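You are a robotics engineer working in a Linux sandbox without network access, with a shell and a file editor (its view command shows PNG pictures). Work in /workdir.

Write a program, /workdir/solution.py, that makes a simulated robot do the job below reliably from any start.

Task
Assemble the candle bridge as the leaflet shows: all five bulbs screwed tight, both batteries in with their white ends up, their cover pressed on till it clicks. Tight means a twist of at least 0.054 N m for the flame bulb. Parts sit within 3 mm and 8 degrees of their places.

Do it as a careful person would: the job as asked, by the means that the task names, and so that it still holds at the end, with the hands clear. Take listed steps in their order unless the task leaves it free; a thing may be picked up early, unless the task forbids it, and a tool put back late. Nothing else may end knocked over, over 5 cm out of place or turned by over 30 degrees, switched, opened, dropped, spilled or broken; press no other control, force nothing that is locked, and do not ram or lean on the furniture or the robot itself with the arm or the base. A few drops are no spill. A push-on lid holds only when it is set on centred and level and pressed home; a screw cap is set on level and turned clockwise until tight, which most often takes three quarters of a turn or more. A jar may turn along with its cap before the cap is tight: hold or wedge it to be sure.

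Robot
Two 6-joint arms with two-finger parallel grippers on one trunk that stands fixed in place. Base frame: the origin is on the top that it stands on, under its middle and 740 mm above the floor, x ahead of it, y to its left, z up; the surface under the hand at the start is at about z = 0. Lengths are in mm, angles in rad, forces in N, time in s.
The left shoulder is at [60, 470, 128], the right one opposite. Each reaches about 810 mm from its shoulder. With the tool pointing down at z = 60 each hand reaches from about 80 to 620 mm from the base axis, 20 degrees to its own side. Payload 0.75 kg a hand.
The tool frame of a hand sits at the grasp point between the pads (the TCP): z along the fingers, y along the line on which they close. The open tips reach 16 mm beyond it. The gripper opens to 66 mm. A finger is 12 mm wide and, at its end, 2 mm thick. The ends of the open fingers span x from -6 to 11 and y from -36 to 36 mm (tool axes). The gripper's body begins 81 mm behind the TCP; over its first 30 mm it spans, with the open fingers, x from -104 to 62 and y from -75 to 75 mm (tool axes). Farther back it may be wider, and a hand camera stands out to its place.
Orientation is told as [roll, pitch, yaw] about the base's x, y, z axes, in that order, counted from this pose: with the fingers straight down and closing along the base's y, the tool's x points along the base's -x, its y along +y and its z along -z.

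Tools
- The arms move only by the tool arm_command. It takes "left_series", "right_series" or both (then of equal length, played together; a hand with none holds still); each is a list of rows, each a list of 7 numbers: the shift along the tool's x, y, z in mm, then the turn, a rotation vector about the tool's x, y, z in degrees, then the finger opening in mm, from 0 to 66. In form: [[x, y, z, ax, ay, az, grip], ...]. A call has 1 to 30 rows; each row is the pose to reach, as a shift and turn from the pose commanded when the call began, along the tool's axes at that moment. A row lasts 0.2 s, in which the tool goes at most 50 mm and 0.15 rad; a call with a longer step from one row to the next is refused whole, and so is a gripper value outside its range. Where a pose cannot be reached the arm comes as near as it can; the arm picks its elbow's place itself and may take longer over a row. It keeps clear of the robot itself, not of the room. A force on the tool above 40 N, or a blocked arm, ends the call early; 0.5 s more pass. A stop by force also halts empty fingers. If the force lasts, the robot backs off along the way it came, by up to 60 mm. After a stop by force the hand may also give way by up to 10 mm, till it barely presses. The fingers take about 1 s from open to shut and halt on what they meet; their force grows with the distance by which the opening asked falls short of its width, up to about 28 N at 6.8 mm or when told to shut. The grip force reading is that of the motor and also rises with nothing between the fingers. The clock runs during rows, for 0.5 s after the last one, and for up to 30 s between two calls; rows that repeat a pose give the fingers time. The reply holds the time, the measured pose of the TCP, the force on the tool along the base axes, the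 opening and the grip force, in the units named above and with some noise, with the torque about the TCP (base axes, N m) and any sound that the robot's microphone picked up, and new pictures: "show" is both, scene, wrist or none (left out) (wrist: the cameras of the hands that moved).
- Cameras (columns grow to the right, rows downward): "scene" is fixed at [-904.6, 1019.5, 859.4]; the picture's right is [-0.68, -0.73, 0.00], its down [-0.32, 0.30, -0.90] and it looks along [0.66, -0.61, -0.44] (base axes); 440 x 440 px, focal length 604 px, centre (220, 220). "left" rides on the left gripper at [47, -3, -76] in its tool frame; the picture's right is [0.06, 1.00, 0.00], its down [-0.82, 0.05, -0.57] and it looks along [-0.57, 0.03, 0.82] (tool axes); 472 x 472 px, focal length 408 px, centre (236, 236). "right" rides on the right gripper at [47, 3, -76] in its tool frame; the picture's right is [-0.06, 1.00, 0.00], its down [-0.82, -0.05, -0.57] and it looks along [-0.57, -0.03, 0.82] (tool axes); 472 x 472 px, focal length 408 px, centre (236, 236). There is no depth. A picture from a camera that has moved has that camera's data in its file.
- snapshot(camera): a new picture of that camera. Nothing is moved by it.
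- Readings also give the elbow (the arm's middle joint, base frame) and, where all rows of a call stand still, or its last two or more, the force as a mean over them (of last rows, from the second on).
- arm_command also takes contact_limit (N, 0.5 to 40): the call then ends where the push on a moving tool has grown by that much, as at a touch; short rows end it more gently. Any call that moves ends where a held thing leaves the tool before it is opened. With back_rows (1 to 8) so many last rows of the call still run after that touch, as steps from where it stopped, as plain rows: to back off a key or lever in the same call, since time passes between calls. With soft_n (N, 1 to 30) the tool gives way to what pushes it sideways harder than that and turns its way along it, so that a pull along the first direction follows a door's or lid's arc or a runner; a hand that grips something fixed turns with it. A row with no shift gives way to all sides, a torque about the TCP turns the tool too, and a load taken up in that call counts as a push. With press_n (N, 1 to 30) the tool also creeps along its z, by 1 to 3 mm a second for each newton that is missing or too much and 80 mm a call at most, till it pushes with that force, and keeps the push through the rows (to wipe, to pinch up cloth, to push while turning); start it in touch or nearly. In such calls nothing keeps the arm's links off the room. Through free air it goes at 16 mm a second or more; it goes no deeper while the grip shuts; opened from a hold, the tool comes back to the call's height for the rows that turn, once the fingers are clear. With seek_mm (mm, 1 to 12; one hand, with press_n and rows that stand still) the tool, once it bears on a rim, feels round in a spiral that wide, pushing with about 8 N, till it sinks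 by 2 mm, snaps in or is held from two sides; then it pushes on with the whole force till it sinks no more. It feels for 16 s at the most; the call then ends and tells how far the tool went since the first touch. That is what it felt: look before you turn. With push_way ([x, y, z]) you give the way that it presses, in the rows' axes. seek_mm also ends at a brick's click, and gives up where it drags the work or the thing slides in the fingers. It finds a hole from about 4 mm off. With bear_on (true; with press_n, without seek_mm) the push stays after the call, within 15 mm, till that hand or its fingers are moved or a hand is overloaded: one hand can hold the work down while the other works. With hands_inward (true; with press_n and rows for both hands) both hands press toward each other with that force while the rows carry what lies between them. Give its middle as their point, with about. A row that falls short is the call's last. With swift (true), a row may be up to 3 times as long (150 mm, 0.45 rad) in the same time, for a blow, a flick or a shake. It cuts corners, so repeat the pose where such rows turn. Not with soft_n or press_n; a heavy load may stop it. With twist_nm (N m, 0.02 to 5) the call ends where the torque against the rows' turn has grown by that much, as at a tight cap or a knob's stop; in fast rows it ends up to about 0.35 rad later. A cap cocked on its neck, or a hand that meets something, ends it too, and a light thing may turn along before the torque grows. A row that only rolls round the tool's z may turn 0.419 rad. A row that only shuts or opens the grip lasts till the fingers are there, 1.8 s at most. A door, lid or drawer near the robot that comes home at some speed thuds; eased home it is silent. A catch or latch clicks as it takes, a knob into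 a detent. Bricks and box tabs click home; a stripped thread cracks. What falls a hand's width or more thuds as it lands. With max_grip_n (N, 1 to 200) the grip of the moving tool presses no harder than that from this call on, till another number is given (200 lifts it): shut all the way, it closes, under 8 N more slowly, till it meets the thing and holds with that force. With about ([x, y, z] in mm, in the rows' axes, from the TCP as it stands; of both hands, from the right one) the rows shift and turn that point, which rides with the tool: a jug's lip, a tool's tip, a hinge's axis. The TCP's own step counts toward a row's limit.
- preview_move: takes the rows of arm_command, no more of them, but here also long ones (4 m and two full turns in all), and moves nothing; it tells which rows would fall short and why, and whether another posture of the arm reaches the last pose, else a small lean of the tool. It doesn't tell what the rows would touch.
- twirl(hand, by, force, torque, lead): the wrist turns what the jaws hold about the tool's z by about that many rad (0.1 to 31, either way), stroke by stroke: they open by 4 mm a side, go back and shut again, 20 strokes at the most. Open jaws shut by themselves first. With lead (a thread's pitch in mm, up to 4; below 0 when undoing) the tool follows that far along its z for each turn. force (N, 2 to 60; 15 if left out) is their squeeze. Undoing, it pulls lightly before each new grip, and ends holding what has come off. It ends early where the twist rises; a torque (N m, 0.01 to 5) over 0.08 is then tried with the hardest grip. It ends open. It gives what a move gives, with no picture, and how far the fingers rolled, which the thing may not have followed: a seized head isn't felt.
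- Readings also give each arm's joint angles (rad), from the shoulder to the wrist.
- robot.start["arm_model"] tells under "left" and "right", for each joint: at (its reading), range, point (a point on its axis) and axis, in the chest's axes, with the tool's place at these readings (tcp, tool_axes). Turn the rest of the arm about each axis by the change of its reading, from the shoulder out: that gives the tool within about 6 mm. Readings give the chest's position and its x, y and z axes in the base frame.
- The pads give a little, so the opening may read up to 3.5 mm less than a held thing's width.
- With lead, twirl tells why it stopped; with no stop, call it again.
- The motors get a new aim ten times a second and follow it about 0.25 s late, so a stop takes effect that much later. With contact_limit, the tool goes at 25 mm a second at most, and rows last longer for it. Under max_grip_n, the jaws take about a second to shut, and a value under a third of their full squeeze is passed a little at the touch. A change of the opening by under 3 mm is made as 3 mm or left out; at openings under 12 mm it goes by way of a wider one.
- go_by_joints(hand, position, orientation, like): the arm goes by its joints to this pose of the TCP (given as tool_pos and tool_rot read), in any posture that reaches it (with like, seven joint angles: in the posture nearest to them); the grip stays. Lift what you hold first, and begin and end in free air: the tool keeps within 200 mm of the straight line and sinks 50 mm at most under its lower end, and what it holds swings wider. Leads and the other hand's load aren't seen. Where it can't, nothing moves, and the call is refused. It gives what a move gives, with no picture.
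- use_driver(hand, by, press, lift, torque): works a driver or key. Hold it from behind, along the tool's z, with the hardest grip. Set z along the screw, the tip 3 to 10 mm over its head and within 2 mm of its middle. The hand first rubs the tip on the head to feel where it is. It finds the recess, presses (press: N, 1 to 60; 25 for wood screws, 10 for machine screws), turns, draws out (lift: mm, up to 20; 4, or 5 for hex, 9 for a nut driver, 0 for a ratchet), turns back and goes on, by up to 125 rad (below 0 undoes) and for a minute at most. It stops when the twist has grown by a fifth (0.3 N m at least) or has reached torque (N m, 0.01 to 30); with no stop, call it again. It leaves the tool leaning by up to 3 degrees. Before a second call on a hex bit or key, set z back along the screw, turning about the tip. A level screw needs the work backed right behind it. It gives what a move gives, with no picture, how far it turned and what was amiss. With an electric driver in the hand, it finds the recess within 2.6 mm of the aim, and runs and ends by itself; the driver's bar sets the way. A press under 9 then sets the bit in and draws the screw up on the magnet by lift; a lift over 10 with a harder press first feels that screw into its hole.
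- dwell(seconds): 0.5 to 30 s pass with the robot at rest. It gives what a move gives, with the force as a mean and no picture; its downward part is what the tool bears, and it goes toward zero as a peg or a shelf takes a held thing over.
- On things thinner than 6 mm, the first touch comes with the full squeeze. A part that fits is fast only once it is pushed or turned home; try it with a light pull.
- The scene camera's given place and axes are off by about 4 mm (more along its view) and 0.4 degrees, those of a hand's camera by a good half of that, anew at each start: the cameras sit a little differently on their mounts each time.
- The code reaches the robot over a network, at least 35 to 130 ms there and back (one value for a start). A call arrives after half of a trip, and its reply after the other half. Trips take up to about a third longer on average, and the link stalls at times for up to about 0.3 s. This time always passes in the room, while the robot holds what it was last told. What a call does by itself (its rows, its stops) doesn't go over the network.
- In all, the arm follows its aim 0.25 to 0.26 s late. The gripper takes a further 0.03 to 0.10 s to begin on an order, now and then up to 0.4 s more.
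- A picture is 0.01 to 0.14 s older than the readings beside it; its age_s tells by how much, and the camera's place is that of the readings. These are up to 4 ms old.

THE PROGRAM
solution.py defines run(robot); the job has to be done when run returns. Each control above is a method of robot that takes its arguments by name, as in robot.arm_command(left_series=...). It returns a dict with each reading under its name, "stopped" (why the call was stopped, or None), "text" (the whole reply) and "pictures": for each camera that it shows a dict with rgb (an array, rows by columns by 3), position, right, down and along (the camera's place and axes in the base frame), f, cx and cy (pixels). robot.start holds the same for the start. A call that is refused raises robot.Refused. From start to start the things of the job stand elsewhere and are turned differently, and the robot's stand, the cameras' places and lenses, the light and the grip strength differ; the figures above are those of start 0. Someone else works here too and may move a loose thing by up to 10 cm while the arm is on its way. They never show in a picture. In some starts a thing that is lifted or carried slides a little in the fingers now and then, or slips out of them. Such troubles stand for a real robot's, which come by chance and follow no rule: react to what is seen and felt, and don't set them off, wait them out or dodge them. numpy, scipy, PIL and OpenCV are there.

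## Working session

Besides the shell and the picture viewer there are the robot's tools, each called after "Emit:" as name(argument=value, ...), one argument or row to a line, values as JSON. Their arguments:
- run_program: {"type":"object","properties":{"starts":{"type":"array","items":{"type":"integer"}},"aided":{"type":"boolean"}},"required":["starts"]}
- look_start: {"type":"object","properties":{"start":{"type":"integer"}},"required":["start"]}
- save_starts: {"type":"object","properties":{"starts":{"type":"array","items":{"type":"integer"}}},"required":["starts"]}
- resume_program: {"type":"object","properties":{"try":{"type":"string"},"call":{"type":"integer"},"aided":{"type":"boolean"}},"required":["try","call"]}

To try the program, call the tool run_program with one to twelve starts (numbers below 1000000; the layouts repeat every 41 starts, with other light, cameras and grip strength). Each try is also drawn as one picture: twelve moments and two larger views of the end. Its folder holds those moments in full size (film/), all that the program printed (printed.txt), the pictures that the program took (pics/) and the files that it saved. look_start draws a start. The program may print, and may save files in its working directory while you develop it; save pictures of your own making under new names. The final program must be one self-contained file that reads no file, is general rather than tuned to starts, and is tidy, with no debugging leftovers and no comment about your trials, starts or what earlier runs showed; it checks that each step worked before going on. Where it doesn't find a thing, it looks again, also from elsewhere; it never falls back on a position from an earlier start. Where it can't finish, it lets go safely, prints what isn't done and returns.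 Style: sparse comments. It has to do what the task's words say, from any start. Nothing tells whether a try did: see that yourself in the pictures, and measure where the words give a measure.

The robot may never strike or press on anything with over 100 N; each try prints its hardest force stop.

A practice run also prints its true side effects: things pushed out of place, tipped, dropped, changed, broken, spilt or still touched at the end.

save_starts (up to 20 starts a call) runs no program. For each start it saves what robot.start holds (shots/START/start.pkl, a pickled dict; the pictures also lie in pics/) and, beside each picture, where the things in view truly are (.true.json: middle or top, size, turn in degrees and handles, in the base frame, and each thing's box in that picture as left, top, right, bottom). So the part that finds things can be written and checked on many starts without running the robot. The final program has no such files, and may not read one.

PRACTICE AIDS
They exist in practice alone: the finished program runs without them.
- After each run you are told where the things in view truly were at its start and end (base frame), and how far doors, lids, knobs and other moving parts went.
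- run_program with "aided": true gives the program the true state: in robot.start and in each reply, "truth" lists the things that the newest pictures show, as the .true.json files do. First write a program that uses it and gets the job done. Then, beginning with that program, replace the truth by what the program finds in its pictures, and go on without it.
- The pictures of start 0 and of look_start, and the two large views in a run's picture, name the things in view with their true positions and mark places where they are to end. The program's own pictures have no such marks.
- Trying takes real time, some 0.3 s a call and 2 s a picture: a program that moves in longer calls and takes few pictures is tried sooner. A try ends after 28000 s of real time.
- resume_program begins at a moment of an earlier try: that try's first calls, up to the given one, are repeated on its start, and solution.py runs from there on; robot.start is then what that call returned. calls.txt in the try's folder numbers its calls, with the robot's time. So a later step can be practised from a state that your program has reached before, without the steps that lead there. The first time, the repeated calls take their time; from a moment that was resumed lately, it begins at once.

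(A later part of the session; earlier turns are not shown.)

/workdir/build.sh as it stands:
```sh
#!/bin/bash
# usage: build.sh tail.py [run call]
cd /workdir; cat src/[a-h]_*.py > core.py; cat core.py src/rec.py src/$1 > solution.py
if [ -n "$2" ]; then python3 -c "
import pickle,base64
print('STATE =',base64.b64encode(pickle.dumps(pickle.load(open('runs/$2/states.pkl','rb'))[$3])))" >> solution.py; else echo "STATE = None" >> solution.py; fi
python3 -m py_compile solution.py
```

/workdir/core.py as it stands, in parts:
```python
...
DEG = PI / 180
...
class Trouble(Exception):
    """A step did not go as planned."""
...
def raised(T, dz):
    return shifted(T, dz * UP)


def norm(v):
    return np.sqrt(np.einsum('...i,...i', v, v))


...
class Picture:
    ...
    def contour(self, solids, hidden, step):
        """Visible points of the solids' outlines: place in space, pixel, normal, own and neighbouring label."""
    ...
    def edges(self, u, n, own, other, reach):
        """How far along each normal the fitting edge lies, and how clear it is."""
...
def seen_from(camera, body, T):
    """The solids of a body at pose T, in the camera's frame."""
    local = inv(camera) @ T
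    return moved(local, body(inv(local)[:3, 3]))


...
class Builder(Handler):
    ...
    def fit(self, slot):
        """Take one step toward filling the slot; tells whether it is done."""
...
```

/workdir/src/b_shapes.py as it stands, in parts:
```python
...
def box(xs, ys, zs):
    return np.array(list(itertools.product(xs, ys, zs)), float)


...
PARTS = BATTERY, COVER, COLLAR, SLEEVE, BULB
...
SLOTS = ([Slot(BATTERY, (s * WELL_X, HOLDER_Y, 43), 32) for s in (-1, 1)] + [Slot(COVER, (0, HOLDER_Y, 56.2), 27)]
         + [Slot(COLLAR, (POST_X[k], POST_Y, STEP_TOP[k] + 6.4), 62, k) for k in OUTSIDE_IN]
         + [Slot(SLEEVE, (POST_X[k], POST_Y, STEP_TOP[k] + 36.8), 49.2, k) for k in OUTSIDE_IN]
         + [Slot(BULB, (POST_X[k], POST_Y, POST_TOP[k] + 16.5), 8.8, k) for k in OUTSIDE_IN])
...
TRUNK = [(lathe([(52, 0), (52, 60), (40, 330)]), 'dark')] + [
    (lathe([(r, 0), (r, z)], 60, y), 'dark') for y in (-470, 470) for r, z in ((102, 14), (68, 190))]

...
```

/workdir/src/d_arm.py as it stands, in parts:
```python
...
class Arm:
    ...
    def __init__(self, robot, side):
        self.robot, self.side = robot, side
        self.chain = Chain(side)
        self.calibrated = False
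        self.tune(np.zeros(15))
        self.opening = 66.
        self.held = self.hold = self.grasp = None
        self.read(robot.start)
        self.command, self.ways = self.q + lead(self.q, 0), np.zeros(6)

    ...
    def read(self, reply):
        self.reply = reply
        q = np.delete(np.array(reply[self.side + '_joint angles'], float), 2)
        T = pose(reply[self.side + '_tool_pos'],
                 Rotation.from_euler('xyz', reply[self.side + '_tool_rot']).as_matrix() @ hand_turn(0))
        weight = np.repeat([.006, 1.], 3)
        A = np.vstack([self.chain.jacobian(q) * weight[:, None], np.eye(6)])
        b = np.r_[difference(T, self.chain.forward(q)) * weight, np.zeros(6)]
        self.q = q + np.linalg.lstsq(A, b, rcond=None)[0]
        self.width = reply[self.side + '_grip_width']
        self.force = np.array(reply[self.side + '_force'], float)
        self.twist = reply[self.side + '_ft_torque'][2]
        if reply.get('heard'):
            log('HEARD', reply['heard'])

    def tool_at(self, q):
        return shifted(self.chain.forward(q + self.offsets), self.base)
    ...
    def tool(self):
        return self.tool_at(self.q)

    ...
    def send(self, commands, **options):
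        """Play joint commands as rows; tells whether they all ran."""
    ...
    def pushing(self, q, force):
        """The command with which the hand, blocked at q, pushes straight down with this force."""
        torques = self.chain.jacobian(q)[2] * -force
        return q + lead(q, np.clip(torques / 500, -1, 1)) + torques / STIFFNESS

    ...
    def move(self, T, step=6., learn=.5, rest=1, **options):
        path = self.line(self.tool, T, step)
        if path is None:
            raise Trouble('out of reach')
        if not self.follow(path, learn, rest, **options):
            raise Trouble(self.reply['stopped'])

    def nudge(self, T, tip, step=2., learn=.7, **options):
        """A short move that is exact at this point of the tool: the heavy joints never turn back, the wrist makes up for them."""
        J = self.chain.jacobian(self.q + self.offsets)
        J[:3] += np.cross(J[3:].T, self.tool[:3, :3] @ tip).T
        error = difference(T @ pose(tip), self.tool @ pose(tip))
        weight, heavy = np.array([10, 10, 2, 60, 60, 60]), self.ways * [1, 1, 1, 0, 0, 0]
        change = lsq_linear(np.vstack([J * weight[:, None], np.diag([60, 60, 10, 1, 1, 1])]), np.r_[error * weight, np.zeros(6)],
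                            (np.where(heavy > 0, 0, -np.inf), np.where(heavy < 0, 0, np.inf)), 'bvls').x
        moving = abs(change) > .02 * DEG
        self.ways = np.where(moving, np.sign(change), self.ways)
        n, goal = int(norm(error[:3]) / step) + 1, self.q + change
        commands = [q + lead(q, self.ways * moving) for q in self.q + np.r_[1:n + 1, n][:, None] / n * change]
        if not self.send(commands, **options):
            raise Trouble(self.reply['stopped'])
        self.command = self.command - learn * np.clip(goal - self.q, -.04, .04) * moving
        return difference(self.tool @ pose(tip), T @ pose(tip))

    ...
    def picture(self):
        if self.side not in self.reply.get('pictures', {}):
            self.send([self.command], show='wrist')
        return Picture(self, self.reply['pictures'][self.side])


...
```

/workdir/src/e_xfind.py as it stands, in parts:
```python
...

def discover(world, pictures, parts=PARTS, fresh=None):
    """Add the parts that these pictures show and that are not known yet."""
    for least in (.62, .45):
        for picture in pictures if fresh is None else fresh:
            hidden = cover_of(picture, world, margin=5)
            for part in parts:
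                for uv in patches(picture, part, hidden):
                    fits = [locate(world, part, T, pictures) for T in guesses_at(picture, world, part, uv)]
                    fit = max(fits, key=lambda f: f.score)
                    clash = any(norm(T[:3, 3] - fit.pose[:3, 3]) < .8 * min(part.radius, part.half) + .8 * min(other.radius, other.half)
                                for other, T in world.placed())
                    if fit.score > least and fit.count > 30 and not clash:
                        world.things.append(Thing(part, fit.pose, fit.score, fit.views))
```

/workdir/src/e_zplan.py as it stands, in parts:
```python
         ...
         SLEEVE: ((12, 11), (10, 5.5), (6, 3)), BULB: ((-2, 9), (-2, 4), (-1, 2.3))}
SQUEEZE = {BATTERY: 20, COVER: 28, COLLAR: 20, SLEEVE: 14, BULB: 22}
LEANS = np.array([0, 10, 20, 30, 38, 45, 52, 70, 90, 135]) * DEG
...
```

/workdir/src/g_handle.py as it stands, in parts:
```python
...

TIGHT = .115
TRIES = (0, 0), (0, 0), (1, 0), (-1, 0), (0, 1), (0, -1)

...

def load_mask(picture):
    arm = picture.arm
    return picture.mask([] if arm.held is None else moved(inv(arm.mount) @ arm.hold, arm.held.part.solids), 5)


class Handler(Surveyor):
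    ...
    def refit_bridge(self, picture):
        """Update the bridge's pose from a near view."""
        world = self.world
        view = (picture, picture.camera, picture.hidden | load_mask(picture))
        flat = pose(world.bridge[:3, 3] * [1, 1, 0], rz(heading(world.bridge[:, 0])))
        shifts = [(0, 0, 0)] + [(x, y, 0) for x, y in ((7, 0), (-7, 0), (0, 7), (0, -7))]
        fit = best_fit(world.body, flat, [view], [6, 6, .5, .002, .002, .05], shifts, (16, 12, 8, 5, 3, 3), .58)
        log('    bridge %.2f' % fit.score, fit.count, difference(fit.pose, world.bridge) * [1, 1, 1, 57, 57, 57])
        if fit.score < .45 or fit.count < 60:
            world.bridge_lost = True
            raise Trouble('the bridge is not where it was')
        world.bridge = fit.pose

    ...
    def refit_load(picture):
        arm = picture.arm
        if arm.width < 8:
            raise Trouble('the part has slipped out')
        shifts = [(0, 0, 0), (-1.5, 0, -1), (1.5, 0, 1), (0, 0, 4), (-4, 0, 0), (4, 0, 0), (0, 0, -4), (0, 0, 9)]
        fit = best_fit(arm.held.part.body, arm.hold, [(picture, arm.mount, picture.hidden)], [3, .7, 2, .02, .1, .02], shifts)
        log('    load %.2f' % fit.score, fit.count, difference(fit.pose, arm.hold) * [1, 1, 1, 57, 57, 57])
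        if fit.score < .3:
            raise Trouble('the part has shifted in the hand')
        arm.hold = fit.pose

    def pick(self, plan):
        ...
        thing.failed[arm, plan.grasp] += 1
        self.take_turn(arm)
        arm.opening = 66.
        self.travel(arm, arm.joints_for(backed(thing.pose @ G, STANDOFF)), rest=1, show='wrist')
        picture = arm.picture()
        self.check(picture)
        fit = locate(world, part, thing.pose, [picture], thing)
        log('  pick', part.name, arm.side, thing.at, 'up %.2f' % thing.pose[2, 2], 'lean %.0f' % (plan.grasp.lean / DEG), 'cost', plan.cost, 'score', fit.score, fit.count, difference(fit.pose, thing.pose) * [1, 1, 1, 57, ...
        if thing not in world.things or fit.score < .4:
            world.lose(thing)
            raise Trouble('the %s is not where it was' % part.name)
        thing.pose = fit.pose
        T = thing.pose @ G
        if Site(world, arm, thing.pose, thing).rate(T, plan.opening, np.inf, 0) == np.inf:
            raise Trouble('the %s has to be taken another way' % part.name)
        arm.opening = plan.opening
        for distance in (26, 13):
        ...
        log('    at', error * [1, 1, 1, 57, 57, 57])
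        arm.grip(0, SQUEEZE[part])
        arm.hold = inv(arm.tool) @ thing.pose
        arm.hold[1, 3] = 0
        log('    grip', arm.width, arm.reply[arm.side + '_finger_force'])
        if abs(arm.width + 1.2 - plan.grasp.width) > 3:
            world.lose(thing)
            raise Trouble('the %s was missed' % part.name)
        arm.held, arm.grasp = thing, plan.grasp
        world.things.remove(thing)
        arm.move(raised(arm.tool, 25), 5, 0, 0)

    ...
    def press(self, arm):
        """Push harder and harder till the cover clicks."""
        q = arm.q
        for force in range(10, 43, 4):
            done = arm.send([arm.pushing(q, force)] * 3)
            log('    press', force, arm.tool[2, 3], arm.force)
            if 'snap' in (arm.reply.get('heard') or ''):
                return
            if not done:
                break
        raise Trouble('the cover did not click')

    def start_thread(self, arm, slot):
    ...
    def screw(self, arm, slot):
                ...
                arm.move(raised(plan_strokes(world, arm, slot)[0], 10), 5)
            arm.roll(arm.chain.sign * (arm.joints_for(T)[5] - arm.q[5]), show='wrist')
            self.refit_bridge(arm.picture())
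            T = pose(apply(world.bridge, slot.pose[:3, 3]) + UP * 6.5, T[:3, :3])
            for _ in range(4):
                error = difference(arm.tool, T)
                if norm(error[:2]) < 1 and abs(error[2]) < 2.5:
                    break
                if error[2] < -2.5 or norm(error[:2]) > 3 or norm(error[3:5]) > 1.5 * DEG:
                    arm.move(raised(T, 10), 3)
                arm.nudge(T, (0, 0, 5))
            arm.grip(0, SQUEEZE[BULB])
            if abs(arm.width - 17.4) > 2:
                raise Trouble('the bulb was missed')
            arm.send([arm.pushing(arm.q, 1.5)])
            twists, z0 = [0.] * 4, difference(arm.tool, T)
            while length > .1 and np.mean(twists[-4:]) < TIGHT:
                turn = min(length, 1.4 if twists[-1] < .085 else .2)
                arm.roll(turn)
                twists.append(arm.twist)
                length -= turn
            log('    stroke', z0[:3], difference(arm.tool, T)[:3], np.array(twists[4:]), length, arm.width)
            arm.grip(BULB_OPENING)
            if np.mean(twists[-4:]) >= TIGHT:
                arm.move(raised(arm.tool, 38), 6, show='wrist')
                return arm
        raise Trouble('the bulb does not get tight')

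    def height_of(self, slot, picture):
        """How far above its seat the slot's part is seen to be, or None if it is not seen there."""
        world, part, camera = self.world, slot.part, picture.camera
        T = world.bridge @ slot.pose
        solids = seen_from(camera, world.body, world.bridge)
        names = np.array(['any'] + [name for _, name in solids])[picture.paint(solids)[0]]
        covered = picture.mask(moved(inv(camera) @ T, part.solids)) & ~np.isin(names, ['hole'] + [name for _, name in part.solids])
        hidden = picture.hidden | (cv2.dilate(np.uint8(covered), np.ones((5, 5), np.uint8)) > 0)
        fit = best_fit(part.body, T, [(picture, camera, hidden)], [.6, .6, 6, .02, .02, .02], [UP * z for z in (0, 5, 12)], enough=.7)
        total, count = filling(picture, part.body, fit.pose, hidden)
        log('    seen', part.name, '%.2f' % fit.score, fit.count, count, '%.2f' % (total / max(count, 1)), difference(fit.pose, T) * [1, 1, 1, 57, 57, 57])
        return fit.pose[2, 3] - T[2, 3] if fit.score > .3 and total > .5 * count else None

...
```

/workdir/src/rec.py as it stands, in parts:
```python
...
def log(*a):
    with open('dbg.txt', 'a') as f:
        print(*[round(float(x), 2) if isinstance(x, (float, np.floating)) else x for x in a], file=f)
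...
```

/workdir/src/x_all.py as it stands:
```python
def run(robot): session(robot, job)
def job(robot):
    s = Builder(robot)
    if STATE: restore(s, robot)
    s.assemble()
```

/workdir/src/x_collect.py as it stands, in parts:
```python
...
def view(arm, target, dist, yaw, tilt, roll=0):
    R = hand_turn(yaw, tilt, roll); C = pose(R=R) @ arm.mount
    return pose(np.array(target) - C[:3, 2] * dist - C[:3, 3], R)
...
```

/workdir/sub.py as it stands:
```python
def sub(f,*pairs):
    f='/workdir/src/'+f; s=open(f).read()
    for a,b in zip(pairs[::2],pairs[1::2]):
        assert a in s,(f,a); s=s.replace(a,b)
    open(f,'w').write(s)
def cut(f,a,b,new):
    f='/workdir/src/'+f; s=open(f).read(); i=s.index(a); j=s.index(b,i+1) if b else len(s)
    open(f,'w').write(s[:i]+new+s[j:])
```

```bash
cd /workdir; grep -v "down\|CHECK\|  bridge\|  load\|  grip" runs/024_start4/dbg.txt | cut -c1-200 | head -120
```

```text
SLOT 1 battery
  pick battery right [ 405.28 -201.46   32.87] up 1.00 lean 0 cost 2.38 score 0.97 76 [-0.53 -0.52 -0.04  0.01  0.03  1.83]
    at [ 0.3   0.29  0.29  0.09 -0.12 -0.08]
    seen battery 0.97 42 2390 0.64 [-0.25 -0.42 -1.57  0.5  -0.21  0.01]
SLOT 2 cover
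  pick cover right [ 507.34 -298.47   21.6 ] up 1.00 lean 0 cost 3.55 score 0.61 160 [ 0.17 -0.33  0.09 -0.12 -0.06 -0.55]
    at [-0.22  0.72 -0.44  0.52 -0.25  0.18]
    press 10 68.12 [ 1.9  5.6 13.7]
    press 14 68.03 [ 3.4  9.  17. ]
    press 18 66.88 [ 5.  15.4 19.3]
    press 22 66.71 [ 4.  10.7 19.7]
    press 26 66.53 [ 3.   7.  19.2]
    press 30 65.38 [-1.7 -1.3 17.5]
    press 34 64.71 [ 6.8 18.5 27.2]
HEARD snap
    press 38 57.5 [ 3.5  7.  17.2]
    seen cover 0.65 200 26590 0.63 [-0.05  0.13  0.43  0.63  0.17 -0.21]
SLOT 3 collar
  pick collar left [353.51 221.9   15.27] up 1.00 lean 20 cost 6.82 score 0.98 176 [ 0.71  0.16  0.41  0.   -0.    0.69]
    at [-0.12  0.2   0.16  0.06  0.05  0.  ]
    seen collar 0.81 118 8247 0.78 [-0.14 -0.08  0.02 -0.03 -0.25  0.07]
SLOT 4 collar
  pick collar left [267.48 205.73  15.02] up 1.00 lean -10 cost 6.31 score 0.63 225 [-0.12  0.41 -2.18  0.07 -0.03 -1.35]
    at [-0.69 -0.34 -0.23 -0.21 -0.09  0.11]
    seen collar 0.50 199 9844 0.80 [ 0.85 -0.84 -0.91  2.24  1.54  0.11]
SLOT 5 collar
  pick collar left [526.78 340.15  17.46] up 1.00 lean 10 cost 6.67 score 0.97 170 [ 0.29 -0.81 -0.79 -1.89 -3.67 -0.34]
    at [ 0.69  0.43 -0.08 -0.03 -0.16  0.08]
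    seen collar 0.68 132 8663 0.86 [ 0.85 -0.14  0.67 -0.33  0.24 -0.17]
SLOT 6 collar
  pick collar left [216.6  275.45  11.34] up 0.96 lean 10 cost 7.83 score 0.87 174 [-0.1   0.42  0.35  0.47  0.29 -0.32]
    at [ 0.22 -0.01 -0.77 -0.34 -0.19  0.03]
    seen collar 0.73 129 8323 0.87 [-0.08 -0.21  1.05 -0.02 -0.54  0.06]
SLOT 7 collar
  pick collar left [ 78.68 337.35   7.2 ] up 0.99 lean 20 cost 10.75 score 0.96 175 [ 0.24 -0.18 -0.35 -2.85  5.18 -2.14]
    at [-2.95 -4.58 14.42  0.17  0.01 -0.13]
TROUBLE the collar was missed pick
lead collar [ 78.92 337.18   6.85]
  new cover [-59.08 466.3   15.03] 0.0 0.52
search collar 0.7
  new collar [ 78.03 337.36   6.52] 1.0 0.88
TROUBLE no collar can be taken choose
  pick collar left [ 78.03 337.36   6.52] up 1.00 lean 20 cost 10.42 score 0.9 174 [ 0.76 -0.29  0.54 -0.1   0.01 -2.82]
    at [ 0.04 -0.36  0.19 -0.37 -0.13 -0.15]
    seen collar 0.82 114 8114 0.69 [-0.32 -0.31  0.96 -0.09 -0.38 -0.27]
SLOT 8 sleeve
  pick sleeve left [498.49 276.64  33.08] up 1.00 lean -20 cost 3.03 score 0.9 164 [ 0.27 -0.03  0.43 -0.09 -0.    1.07]
    at [-0.08  0.21 -0.24 -0.02  0.05 -0.14]
    seen sleeve 0.93 124 9271 0.43 [ 0.12 -0.25  0.13  0.08  0.23  0.07]
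SLOT 9 sleeve
  pick sleeve left [414.32 416.36  33.63] up 1.00 lean -10 cost 3.21 score 0.91 158 [ 0.3  -0.05 -0.09 -0.05  0.01  1.23]
    at [ 0.43  0.34  0.07 -0.   -0.47  0.14]
    seen sleeve 0.94 126 6917 0.52 [-0.15 -0.34  0.23 -0.04  0.19 -0.03]
SLOT 10 sleeve
  pick sleeve left [468.55 335.78  34.01] up 1.00 lean -20 cost 3.25 score 0.94 165 [-0.1  -0.67 -0.59 -0.27 -0.06  1.51]
    at [ 0.94 -0.14  0.38 -0.17 -0.39 -0.21]
    seen sleeve 0.95 122 9151 0.67 [-0.2   0.45 -0.07  0.39  0.17  0.01]
SLOT 11 sleeve
  pick sleeve left [401.06 368.58  32.92] up 1.00 lean -20 cost 3.41 score 0.84 166 [ 1.22 -0.45  0.15  0.13 -0.18 -2.25]
    at [-0.61  0.62 -0.42 -0.18 -0.09  0.09]
    seen sleeve 0.94 127 9826 0.73 [ 0.35 -0.47 -0.11  0.63  0.16 -0.04]
SLOT 12 sleeve
  pick sleeve left [349.42 464.92  11.7 ] up 0.00 lean 38 cost 5.65 score 0.88 149 [ 0.53  1.07  0.22 -0.09 -0.11 -0.55]
    at [ 0.44  0.56  0.05 -0.21 -0.4   0.03]
    seen sleeve 0.94 82 2036 0.98 [ 0.2   0.16  1.38 -0.5   0.44 -0.06]
SLOT 13 bulb
  pick bulb right [ 385.25 -377.1    33.6 ] up 1.00 lean 0 cost 3.28 score 0.94 66 [ 0.2  -0.03  0.76  0.11  0.03  1.68]
    at [ 0.16 -0.7  -0.19  0.27 -0.39 -0.06]
    thread [ 0.51 -0.09  5.53] [ 0.42 -0.22]
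    stroke [ 0.67 -0.04 -1.88] [-0.11  1.17 -3.48] [0.05 0.03 0.04 0.03] 0.0 17.6
    stroke [-1.85 -1.28  5.52] [-0.69 -5.51  3.92] [ 0.06 -0.02  0.1   0.05  0.06] 0.0 17.4
    stroke [-0.23 -0.5  -0.46] [-0.77 -0.47 -1.1 ] [0.06 0.18 0.2  0.21] 2.2 17.6
    seen bulb 0.62 76 3942 0.74 [-0.79 -0.27  0.92 -0.74  1.04  0.05]
SLOT 14 bulb
  pick bulb right [ 243.68 -222.57   33.29] up 1.00 lean 0 cost 2.27 score 0.85 63 [ 0.08  0.11  0.98 -0.04  0.14 -1.8 ]
    at [-0.82 -0.16 -0.45  0.33 -0.05  0.12]
    thread [-0.21  0.71  4.11] [0.05 0.46]
    stroke [ 0.24 -0.24 -0.42] [ 0.25 -0.31 -1.5 ] [0.07 0.09 0.04] 0.0 17.6
    stroke [ 0.35 -0.25 11.36] [ 0.48 -1.6  10.55] [0.   0.09 0.08] 0.0 16.8
    stroke [-0.34 -0.45  8.82] [-0.44  0.76  7.97] [0.1  0.09 0.04 0.1 ] 0.0 17.1
    stroke [ 0.14 -0.37  6.02] [-0.   -0.24  5.01] [ 0.04 -0.01  0.01] 0.0 17.4
    stroke [0.14 0.64 0.7 ] [ 0.58  0.21 -0.1 ] [0.23 0.16 0.26] 1.2 17.4
    seen bulb 0.54 76 3984 0.61 [-1.14  0.12  1.42  0.25  1.95 -0.03]
SLOT 15 bulb
  pick bulb right [ 343.94 -438.91   32.83] up 1.00 lean 0 cost 2.59 score 0.91 63 [-0.34 -0.42  1.14 -0.    0.12 -0.16]
    at [ 0.35 -0.21 -0.   -0.04 -0.12  0.01]
    thread [0.49 0.15 5.46] [0.04 0.42]
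    stroke [ 0.49 -0.06 -1.94] [-0.38  0.6  -3.68] [0.06 0.05 0.09 0.05 0.01] 0.0 17.6
    stroke [0.2  0.02 0.65] [ 0.01 -0.09 -0.93] [0.05 0.09 0.05 0.05 0.06] 0.0 17.6
    stroke [ 1.01  0.77 10.48] [-0.09  0.4   9.43] [0.06 0.23 0.18] 2.4 17.1
    seen bulb 0.64 70 3476 0.69 [-0.79 -0.67  1.26 -0.52  1.31 -0.01]
SLOT 16 bulb
  pick bulb right [ 203.8  -255.05   25.52] up 1.00 lean 0 cost 3.37 score 0.78 63 [ 0.35  0.39 -0.21 -0.02  0.01  0.73]
    at [ 0.03  0.33  0.31  0.53 -0.45  0.04]
    thread [0.69 0.49 4.68] [0.45 0.47]
    stroke [ 0.73  0.27 -1.06] [ 0.52  0.45 -2.6 ] [ 0.07  0.05  0.04 -0.02] 0.0 17.6
    stroke [ 0.42  0.15 10.4 ] [0.35 0.08 8.89] [0.04 0.09 0.09 0.04 0.07 0.01] 0.0 16.8
    stroke [-0.68 -0.92  4.74] [-3.27 -3.05  3.54] [0.01 0.15 0.19 0.19] 2.2 17.1
    seen bulb 0.65 72 3574 0.69 [-0.54 -0.53  0.33 -0.52  1.34 -0.  ]
SLOT 17 bulb
  pick bulb right [ 224.42 -374.33   25.12] up 1.00 lean 0 cost 5.93 score 0.84 63 [-0.19  0.41  1.24 -0.02  0.07  0.67]
    at [ 0.43  0.12  1.08  0.39 -0.6  -0.07]
    thread [0.58 0.37 5.12] [0.59 0.04]
    stroke [-0.04 -0.52 -1.2 ] [-0.68 -0.35 -2.81] [0.05 0.01 0.08 0.07] 0.0 17.6
    stroke [-0.61 -1.43  8.04] [-0.4  -1.71  6.56] [ 0.01  0.   -0.02  0.05] 0.0 17.4
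    stroke [0.67 0.4  6.19] [-0.12 -0.33  5.41] [0.07 0.22 0.14 0.19] 2.2 17.4
    seen bulb 0.70 72 3639 0.65 [-0.8  -0.59  1.42 -0.31  0.94 -0.02]
real 726.76 cpu 61.03
```

View /workdir/runs/024_start4/film.png

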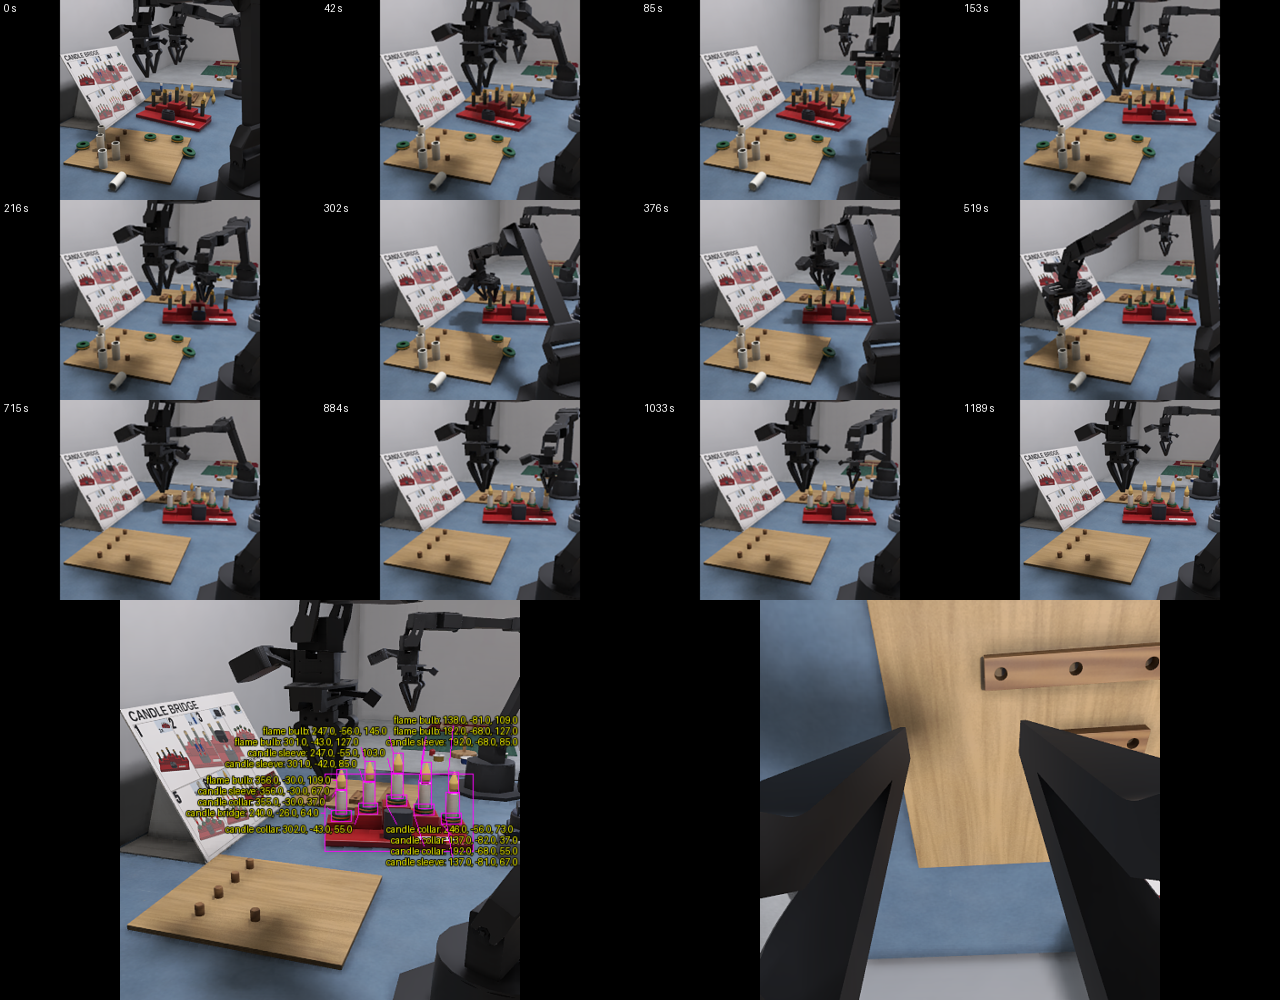

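```bash
cd /workdir; sed -n '/SLOT 2/,/SLOT 3/p' runs/024_start4/dbg.txt | cut -c1-160; python3 - <<'E'
import re,numpy as np
rows={}
for l in open('/workdir/runs/024_start4/dbg.txt'):
    m=re.match(r'\s+down (\S+) \[([^\]]*)\]',l)
    if m: rows.setdefault(m[1],[]).append(np.array(m[2].split(),float))
np.set_printoptions(precision=2,suppress=True,linewidth=170)
for k,v in rows.items(): v=np.array(v); print(k,len(v),v.mean(0),v.std(0),abs(v).max(0))
E
grep -h "load\|bridge" runs/024_start4/dbg.txt | awk '{print $1,$2}' | sort | awk '{a[$1]=a[$1]" "$2} END{for(k in a) print k,a[k]}' | cut -c1-400
```

```text
SLOT 2 cover
  pick cover right [ 507.34 -298.47   21.6 ] up 1.00 lean 0 cost 3.55 score 0.61 160 [ 0.17 -0.33  0.09 -0.12 -0.06 -0.55]
    at [-0.22  0.72 -0.44  0.52 -0.25  0.18]
    grip 54.3 26.6
    load 0.86 172 [ 0.15 -0.02 -0.22  0.01 -0.73 -0.05]
    bridge 0.88 520 [-0.23  0.72  0.24  0.11  0.08  0.12]
    load 0.85 174 [ 0.04  0.03 -0.04  0.24  0.17  0.2 ]
    bridge 0.88 650 [ 0.21  0.04 -0.23 -0.03  0.03 -0.07]
    down 10 [-0.92  0.17 -0.48  0.15  0.17 -0.02]
    down 5 [ 0.92  0.32  1.54  0.3  -0.37  0.18]
    down -4.5 [ 0.62  0.7   2.23  0.77 -0.46  0.18] [4.7 9.2 5. ]
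    down -8 [-0.27 -0.3  -1.4   0.83 -0.48  0.25] [ 5.4 12.7  2.7]
    down 13.5 [-0.44  1.31 -0.4   0.21 -0.13 -0.05] [ -6.9 -19.2  -1.9]
    down -3 [-1.05  2.64  6.89  0.96  0.06  0.03] [ 2.7  8.2 14.5]
    press 10 68.12 [ 1.9  5.6 13.7]
    press 14 68.03 [ 3.4  9.  17. ]
    press 18 66.88 [ 5.  15.4 19.3]
    press 22 66.71 [ 4.  10.7 19.7]
    press 26 66.53 [ 3.   7.  19.2]
    press 30 65.38 [-1.7 -1.3 17.5]
    press 34 64.71 [ 6.8 18.5 27.2]
HEARD snap
    press 38 57.5 [ 3.5  7.  17.2]
    bridge 0.83 883 [-0.05 -0.22  0.05  0.11  0.01 -0.01]
    seen cover 0.65 200 26590 0.63 [-0.05  0.13  0.43  0.63  0.17 -0.21]
CHECKPOINT 102
SLOT 3 collar
10 17 [-0.02  0.15  0.49 -0.58 -1.34  0.05] [0.56 0.45 1.45 3.37 5.5  0.13] [ 1.06  1.27  4.85 13.32 23.23  0.27]
5 17 [ 0.15 -0.06  0.34 -0.59 -1.41  0.02] [0.61 0.42 1.31 3.59 5.49 0.21] [ 1.22  0.85  2.81 14.22 23.29  0.61]
-4.5 17 [ 0.09 -0.09  0.64 -0.52 -1.4  -0.04] [0.48 0.35 1.31 3.85 5.49 0.16] [ 0.92  0.84  2.23 15.06 23.25  0.39]
16.0 1 [-0.34 -0.2   0.56  0.04 -0.06 -0.02] [0. 0. 0. 0. 0. 0.] [0.34 0.2  0.56 0.04 0.06 0.02]
-3 12 [ 0.3  -0.29  3.26 -0.08 -0.04 -0.04] [0.6  0.93 1.32 0.38 0.16 0.11] [1.1  2.64 6.89 0.96 0.41 0.2 ]
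-8 6 [ 0.03 -0.12  1.16 -1.8  -3.63 -0.1 ] [0.5  0.31 1.53 6.67 8.96 0.22] [ 0.58  0.52  3.11 15.84 23.61  0.46]
13.5 1 [-0.44  1.31 -0.4   0.21 -0.13 -0.05] [0. 0. 0. 0. 0. 0.] [0.44 1.31 0.4  0.21 0.13 0.05]
31.0 5 [ 0.1  -0.17  0.67  0.   -0.   -0.04] [0.37 0.47 2.21 0.34 0.15 0.17] [0.65 0.83 4.74 0.64 0.22 0.23]
24.6 5 [ 0.25 -0.05 -0.12  0.15 -0.01  0.06] [0.32 0.36 1.45 0.21 0.16 0.15] [0.61 0.6  2.46 0.5  0.3  0.24]
load  0.61 0.70 0.71 0.73 0.75 0.76 0.76 0.76 0.76 0.78 0.82 0.82 0.82 0.83 0.85 0.85 0.86 0.86 0.86 0.87 0.87 0.88 0.88 0.88 0.88 0.88 0.88 0.89 0.90 0.90 0.90 0.91 0.91 0.91 0.93 0.94 0.95 0.96 0.98
bridge  0.47 0.53 0.54 0.57 0.58 0.58 0.58 0.59 0.59 0.61 0.61 0.61 0.61 0.62 0.62 0.62 0.63 0.64 0.64 0.65 0.65 0.66 0.66 0.66 0.67 0.69 0.69 0.69 0.69 0.70 0.70 0.70 0.70 0.71 0.72 0.72 0.72 0.73 0.73 0.74 0.74 0.74 0.75 0.75 0.75 0.75 0.75 0.76 0.76 0.76 0.77 0.77 0.77 0.77 0.77 0.78 0.78 0.78 0.78 0.79 0.79 0.79 0.80 0.83 0.83 0.83 0.84 0.84 0.84 0.85 0.87 0.88 0.88
```

```bash
cd /workdir; python3 - <<'E'
from sub import *
cut('d_arm.py',"        weight, heavy = np.array([10","        moving = abs(change)","""        weight, heavy = np.array([10, 10, 2, 60, 60, 60]), self.ways * [1, 1, 1, 0, 0, 0]
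        A, b = np.vstack([J * weight[:, None], np.diag([60, 60, 10, 1, 1, 1])]), np.r_[error * weight, np.zeros(6)]
        change = lsq_linear(A, b, (np.where(heavy > 0, 0, -np.inf), np.where(heavy < 0, 0, np.inf)), 'bvls').x
        left = J @ change - error
        if left[2] > 1.2 or left[2] < -4 or norm(left[3:]) > 1.2 * DEG:
            change = np.linalg.lstsq(A, b, rcond=None)[0]
""")
sub('d_arm.py',"the heavy joints never turn back, the wrist makes up for them.","where the wrist can make up for them, the heavy joints do not turn back.",
"""        if reply.get('heard'):
            log('HEARD', reply['heard'])
""","""        if reply.get('heard'):
            log('HEARD', reply['heard'])
            self.heard += reply['heard']
""","        self.opening = 66.\n","        self.opening, self.heard = 66., ''\n")
sub('b_shapes.py',"for r, z in ((102, 14), (68, 190))]","for r, z in ((102, 14), (68, 190))] + [\n    (box((-135, 0), (y - 62, y + 62), (0, 62)), 'dark') for y in (-470, 470)]")
sub('e_xfind.py',"def discover(world, pictures, parts=PARTS, fresh=None):","def discover(world, pictures, fresh=None):",
"    for least in (.62, .45):","    parts = [part for part in PARTS if any(slot.part is part and slot not in world.seated for slot in SLOTS)]\n    for least in (.62, .45):")
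sub('e_zplan.py',"BULB: 22}","BULB: 20}")
sub('g_handle.py',"TIGHT = .115\n","",
"def load_mask(picture):",'''def is_tight(twists):
    """Whether the last readings show well over the twist asked for, beyond the wrist's own friction."""
    return sum(twists[-3:]) / 3 > .135 or sum(twists[-6:]) / 6 > .11


def load_mask(picture):''',
"twists, z0 = [0.] * 4, diff","twists, z0 = [0.], diff","np.mean(twists[-4:]) < TIGHT","not is_tight(twists)","np.mean(twists[-4:]) >= TIGHT","is_tight(twists)","np.array(twists[4:])","np.array(twists[1:])",
"""                if error[2] < -2.5 or norm(error[:2]) > 3 or norm(error[3:5]) > 1.5 * DEG:
                    arm.move(raised(T, 10), 3)
""","",
"""        for force in range(10, 43, 4):
            done = arm.send([arm.pushing(q, force)] * 3)
            log('    press', force, arm.tool[2, 3], arm.force)
            if 'snap' in (arm.reply.get('heard') or ''):
                return
            if not done:
                break
        raise Trouble('the cover did not click')
""","""        for force in range(12, 57, 4):
            if 'snap' in arm.heard or not arm.send([arm.pushing(q, force)] * 3):
                break
            log('    press', force, arm.tool[2, 3], arm.force)
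        if 'snap' not in arm.heard:
            raise Trouble('the cover did not click')
""","        arm.held, arm.grasp = thing, plan.grasp\n","        arm.held, arm.grasp, arm.heard = thing, plan.grasp, ''\n",
"        if fit.score < .45 or fit.count < 60:","        peek(fit.score < .56, 'bridge', picture, seen_from(picture.camera, world.body, fit.pose), view[2])\n        if fit.score < .42 or fit.count < 60:",
"        if fit.score < .3:\n","        peek(fit.score < .6, 'load', picture, seen_from(arm.mount, arm.held.part.body, fit.pose))\n        if fit.score < .3:\n",
"        if thing not in world.things or fit.score < .4:","        peek(fit.score < .6, 'pick', picture, seen_from(picture.camera, part.body, fit.pose))\n        if thing not in world.things or fit.score < .4:",
"total > .5 * count","total > .3 * count")
E
cat >> src/rec.py <<'E'
_peeks = []
def peek(cond, name, p, solids, hidden=None):
    if not cond or len(_peeks) > 60: return
    im = p.rgb[:, :, ::-1].astype(np.uint8).copy()
    X, u, n, own, other = p.contour(solids, p.hidden if hidden is None else hidden, 3)
    if len(u):
        sh, cl = p.edges(u, n, own, other, 2.5)
        for a, e, c in zip(u, sh, cl): cv2.circle(im, tuple(np.int32(a * 16)), 10, (0, 255, 0) if abs(e) < .8 and c > .15 else (255, 0, 255), -1, 16, 4)
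    _peeks.append(name); f = 'peek_%02d_%s.png' % (len(_peeks), name); cv2.imwrite(f, im); log('      peek', f)
E
cat > rep.py <<'E'
"""Condensed report of runs: python3 rep.py 025 [-v]"""
import sys,glob,re,pickle,numpy as np
for d in sorted(glob.glob('runs/%s_*'%sys.argv[1]),key=lambda s:int(s.split('start')[1])):
    L=open(d+'/dbg.txt').read().splitlines()
    slots=[l for l in L if l.startswith('SLOT')]
    print('==',d,'slots',len(slots),L[-1],'things',sum(l.startswith('thing') for l in L))
    slot=''
    for i,l in enumerate(L):
        if l.startswith('SLOT'): slot=l[5:]
        bad=re.match(r'TROUBLE|STOP|HEARD (?!snap$)|\s+STALLED|\s+gone|\s+new|\s+lay|search|bridge found|Traceback|\w*Error|\w*Trouble|Refused|NOTE',l)
        m=re.match(r'\s+seen \w+ (\S+) \S+ \S+ (\S+) \[([^\]]*)\]',l)
        if m and (float(m[1])<.4 or float(m[2])<.35 or abs(float(m[3].split()[2]))>2.5): bad=True
        m=re.match(r'\s+(at|down 5|down -3) \[([^\]]*)\]',l)
        if m:
            v=np.array(m[2].split(),float)
            if np.hypot(*v[:2])>(3 if m[1]=='down -3' else 2) or abs(v[2])>(8 if m[1]=='down -3' else 4) or abs(v[3:]).max()>2.5: bad=True
        m=re.match(r'\s+load (\S+) \S+ \[([^\]]*)\]',l)
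        if m:
            v=np.array(m[2].split(),float)
            if float(m[1])<.5 or abs(v[:3]).max()>2.5 or abs(v[3:]).max()>4: bad=True
        m=re.match(r'\s+bridge (\S+) \S+ \[([^\]]*)\]',l)
        if m and (float(m[1])<.48 or abs(np.array(m[2].split(),float)).max()>6): bad=True
        if bad: print('  %d [%s] %s'%(i+1,slot,re.sub(r' +',' ',l.strip())[:150]))
E
./build.sh x_all.py
```

```text
(no output)
```

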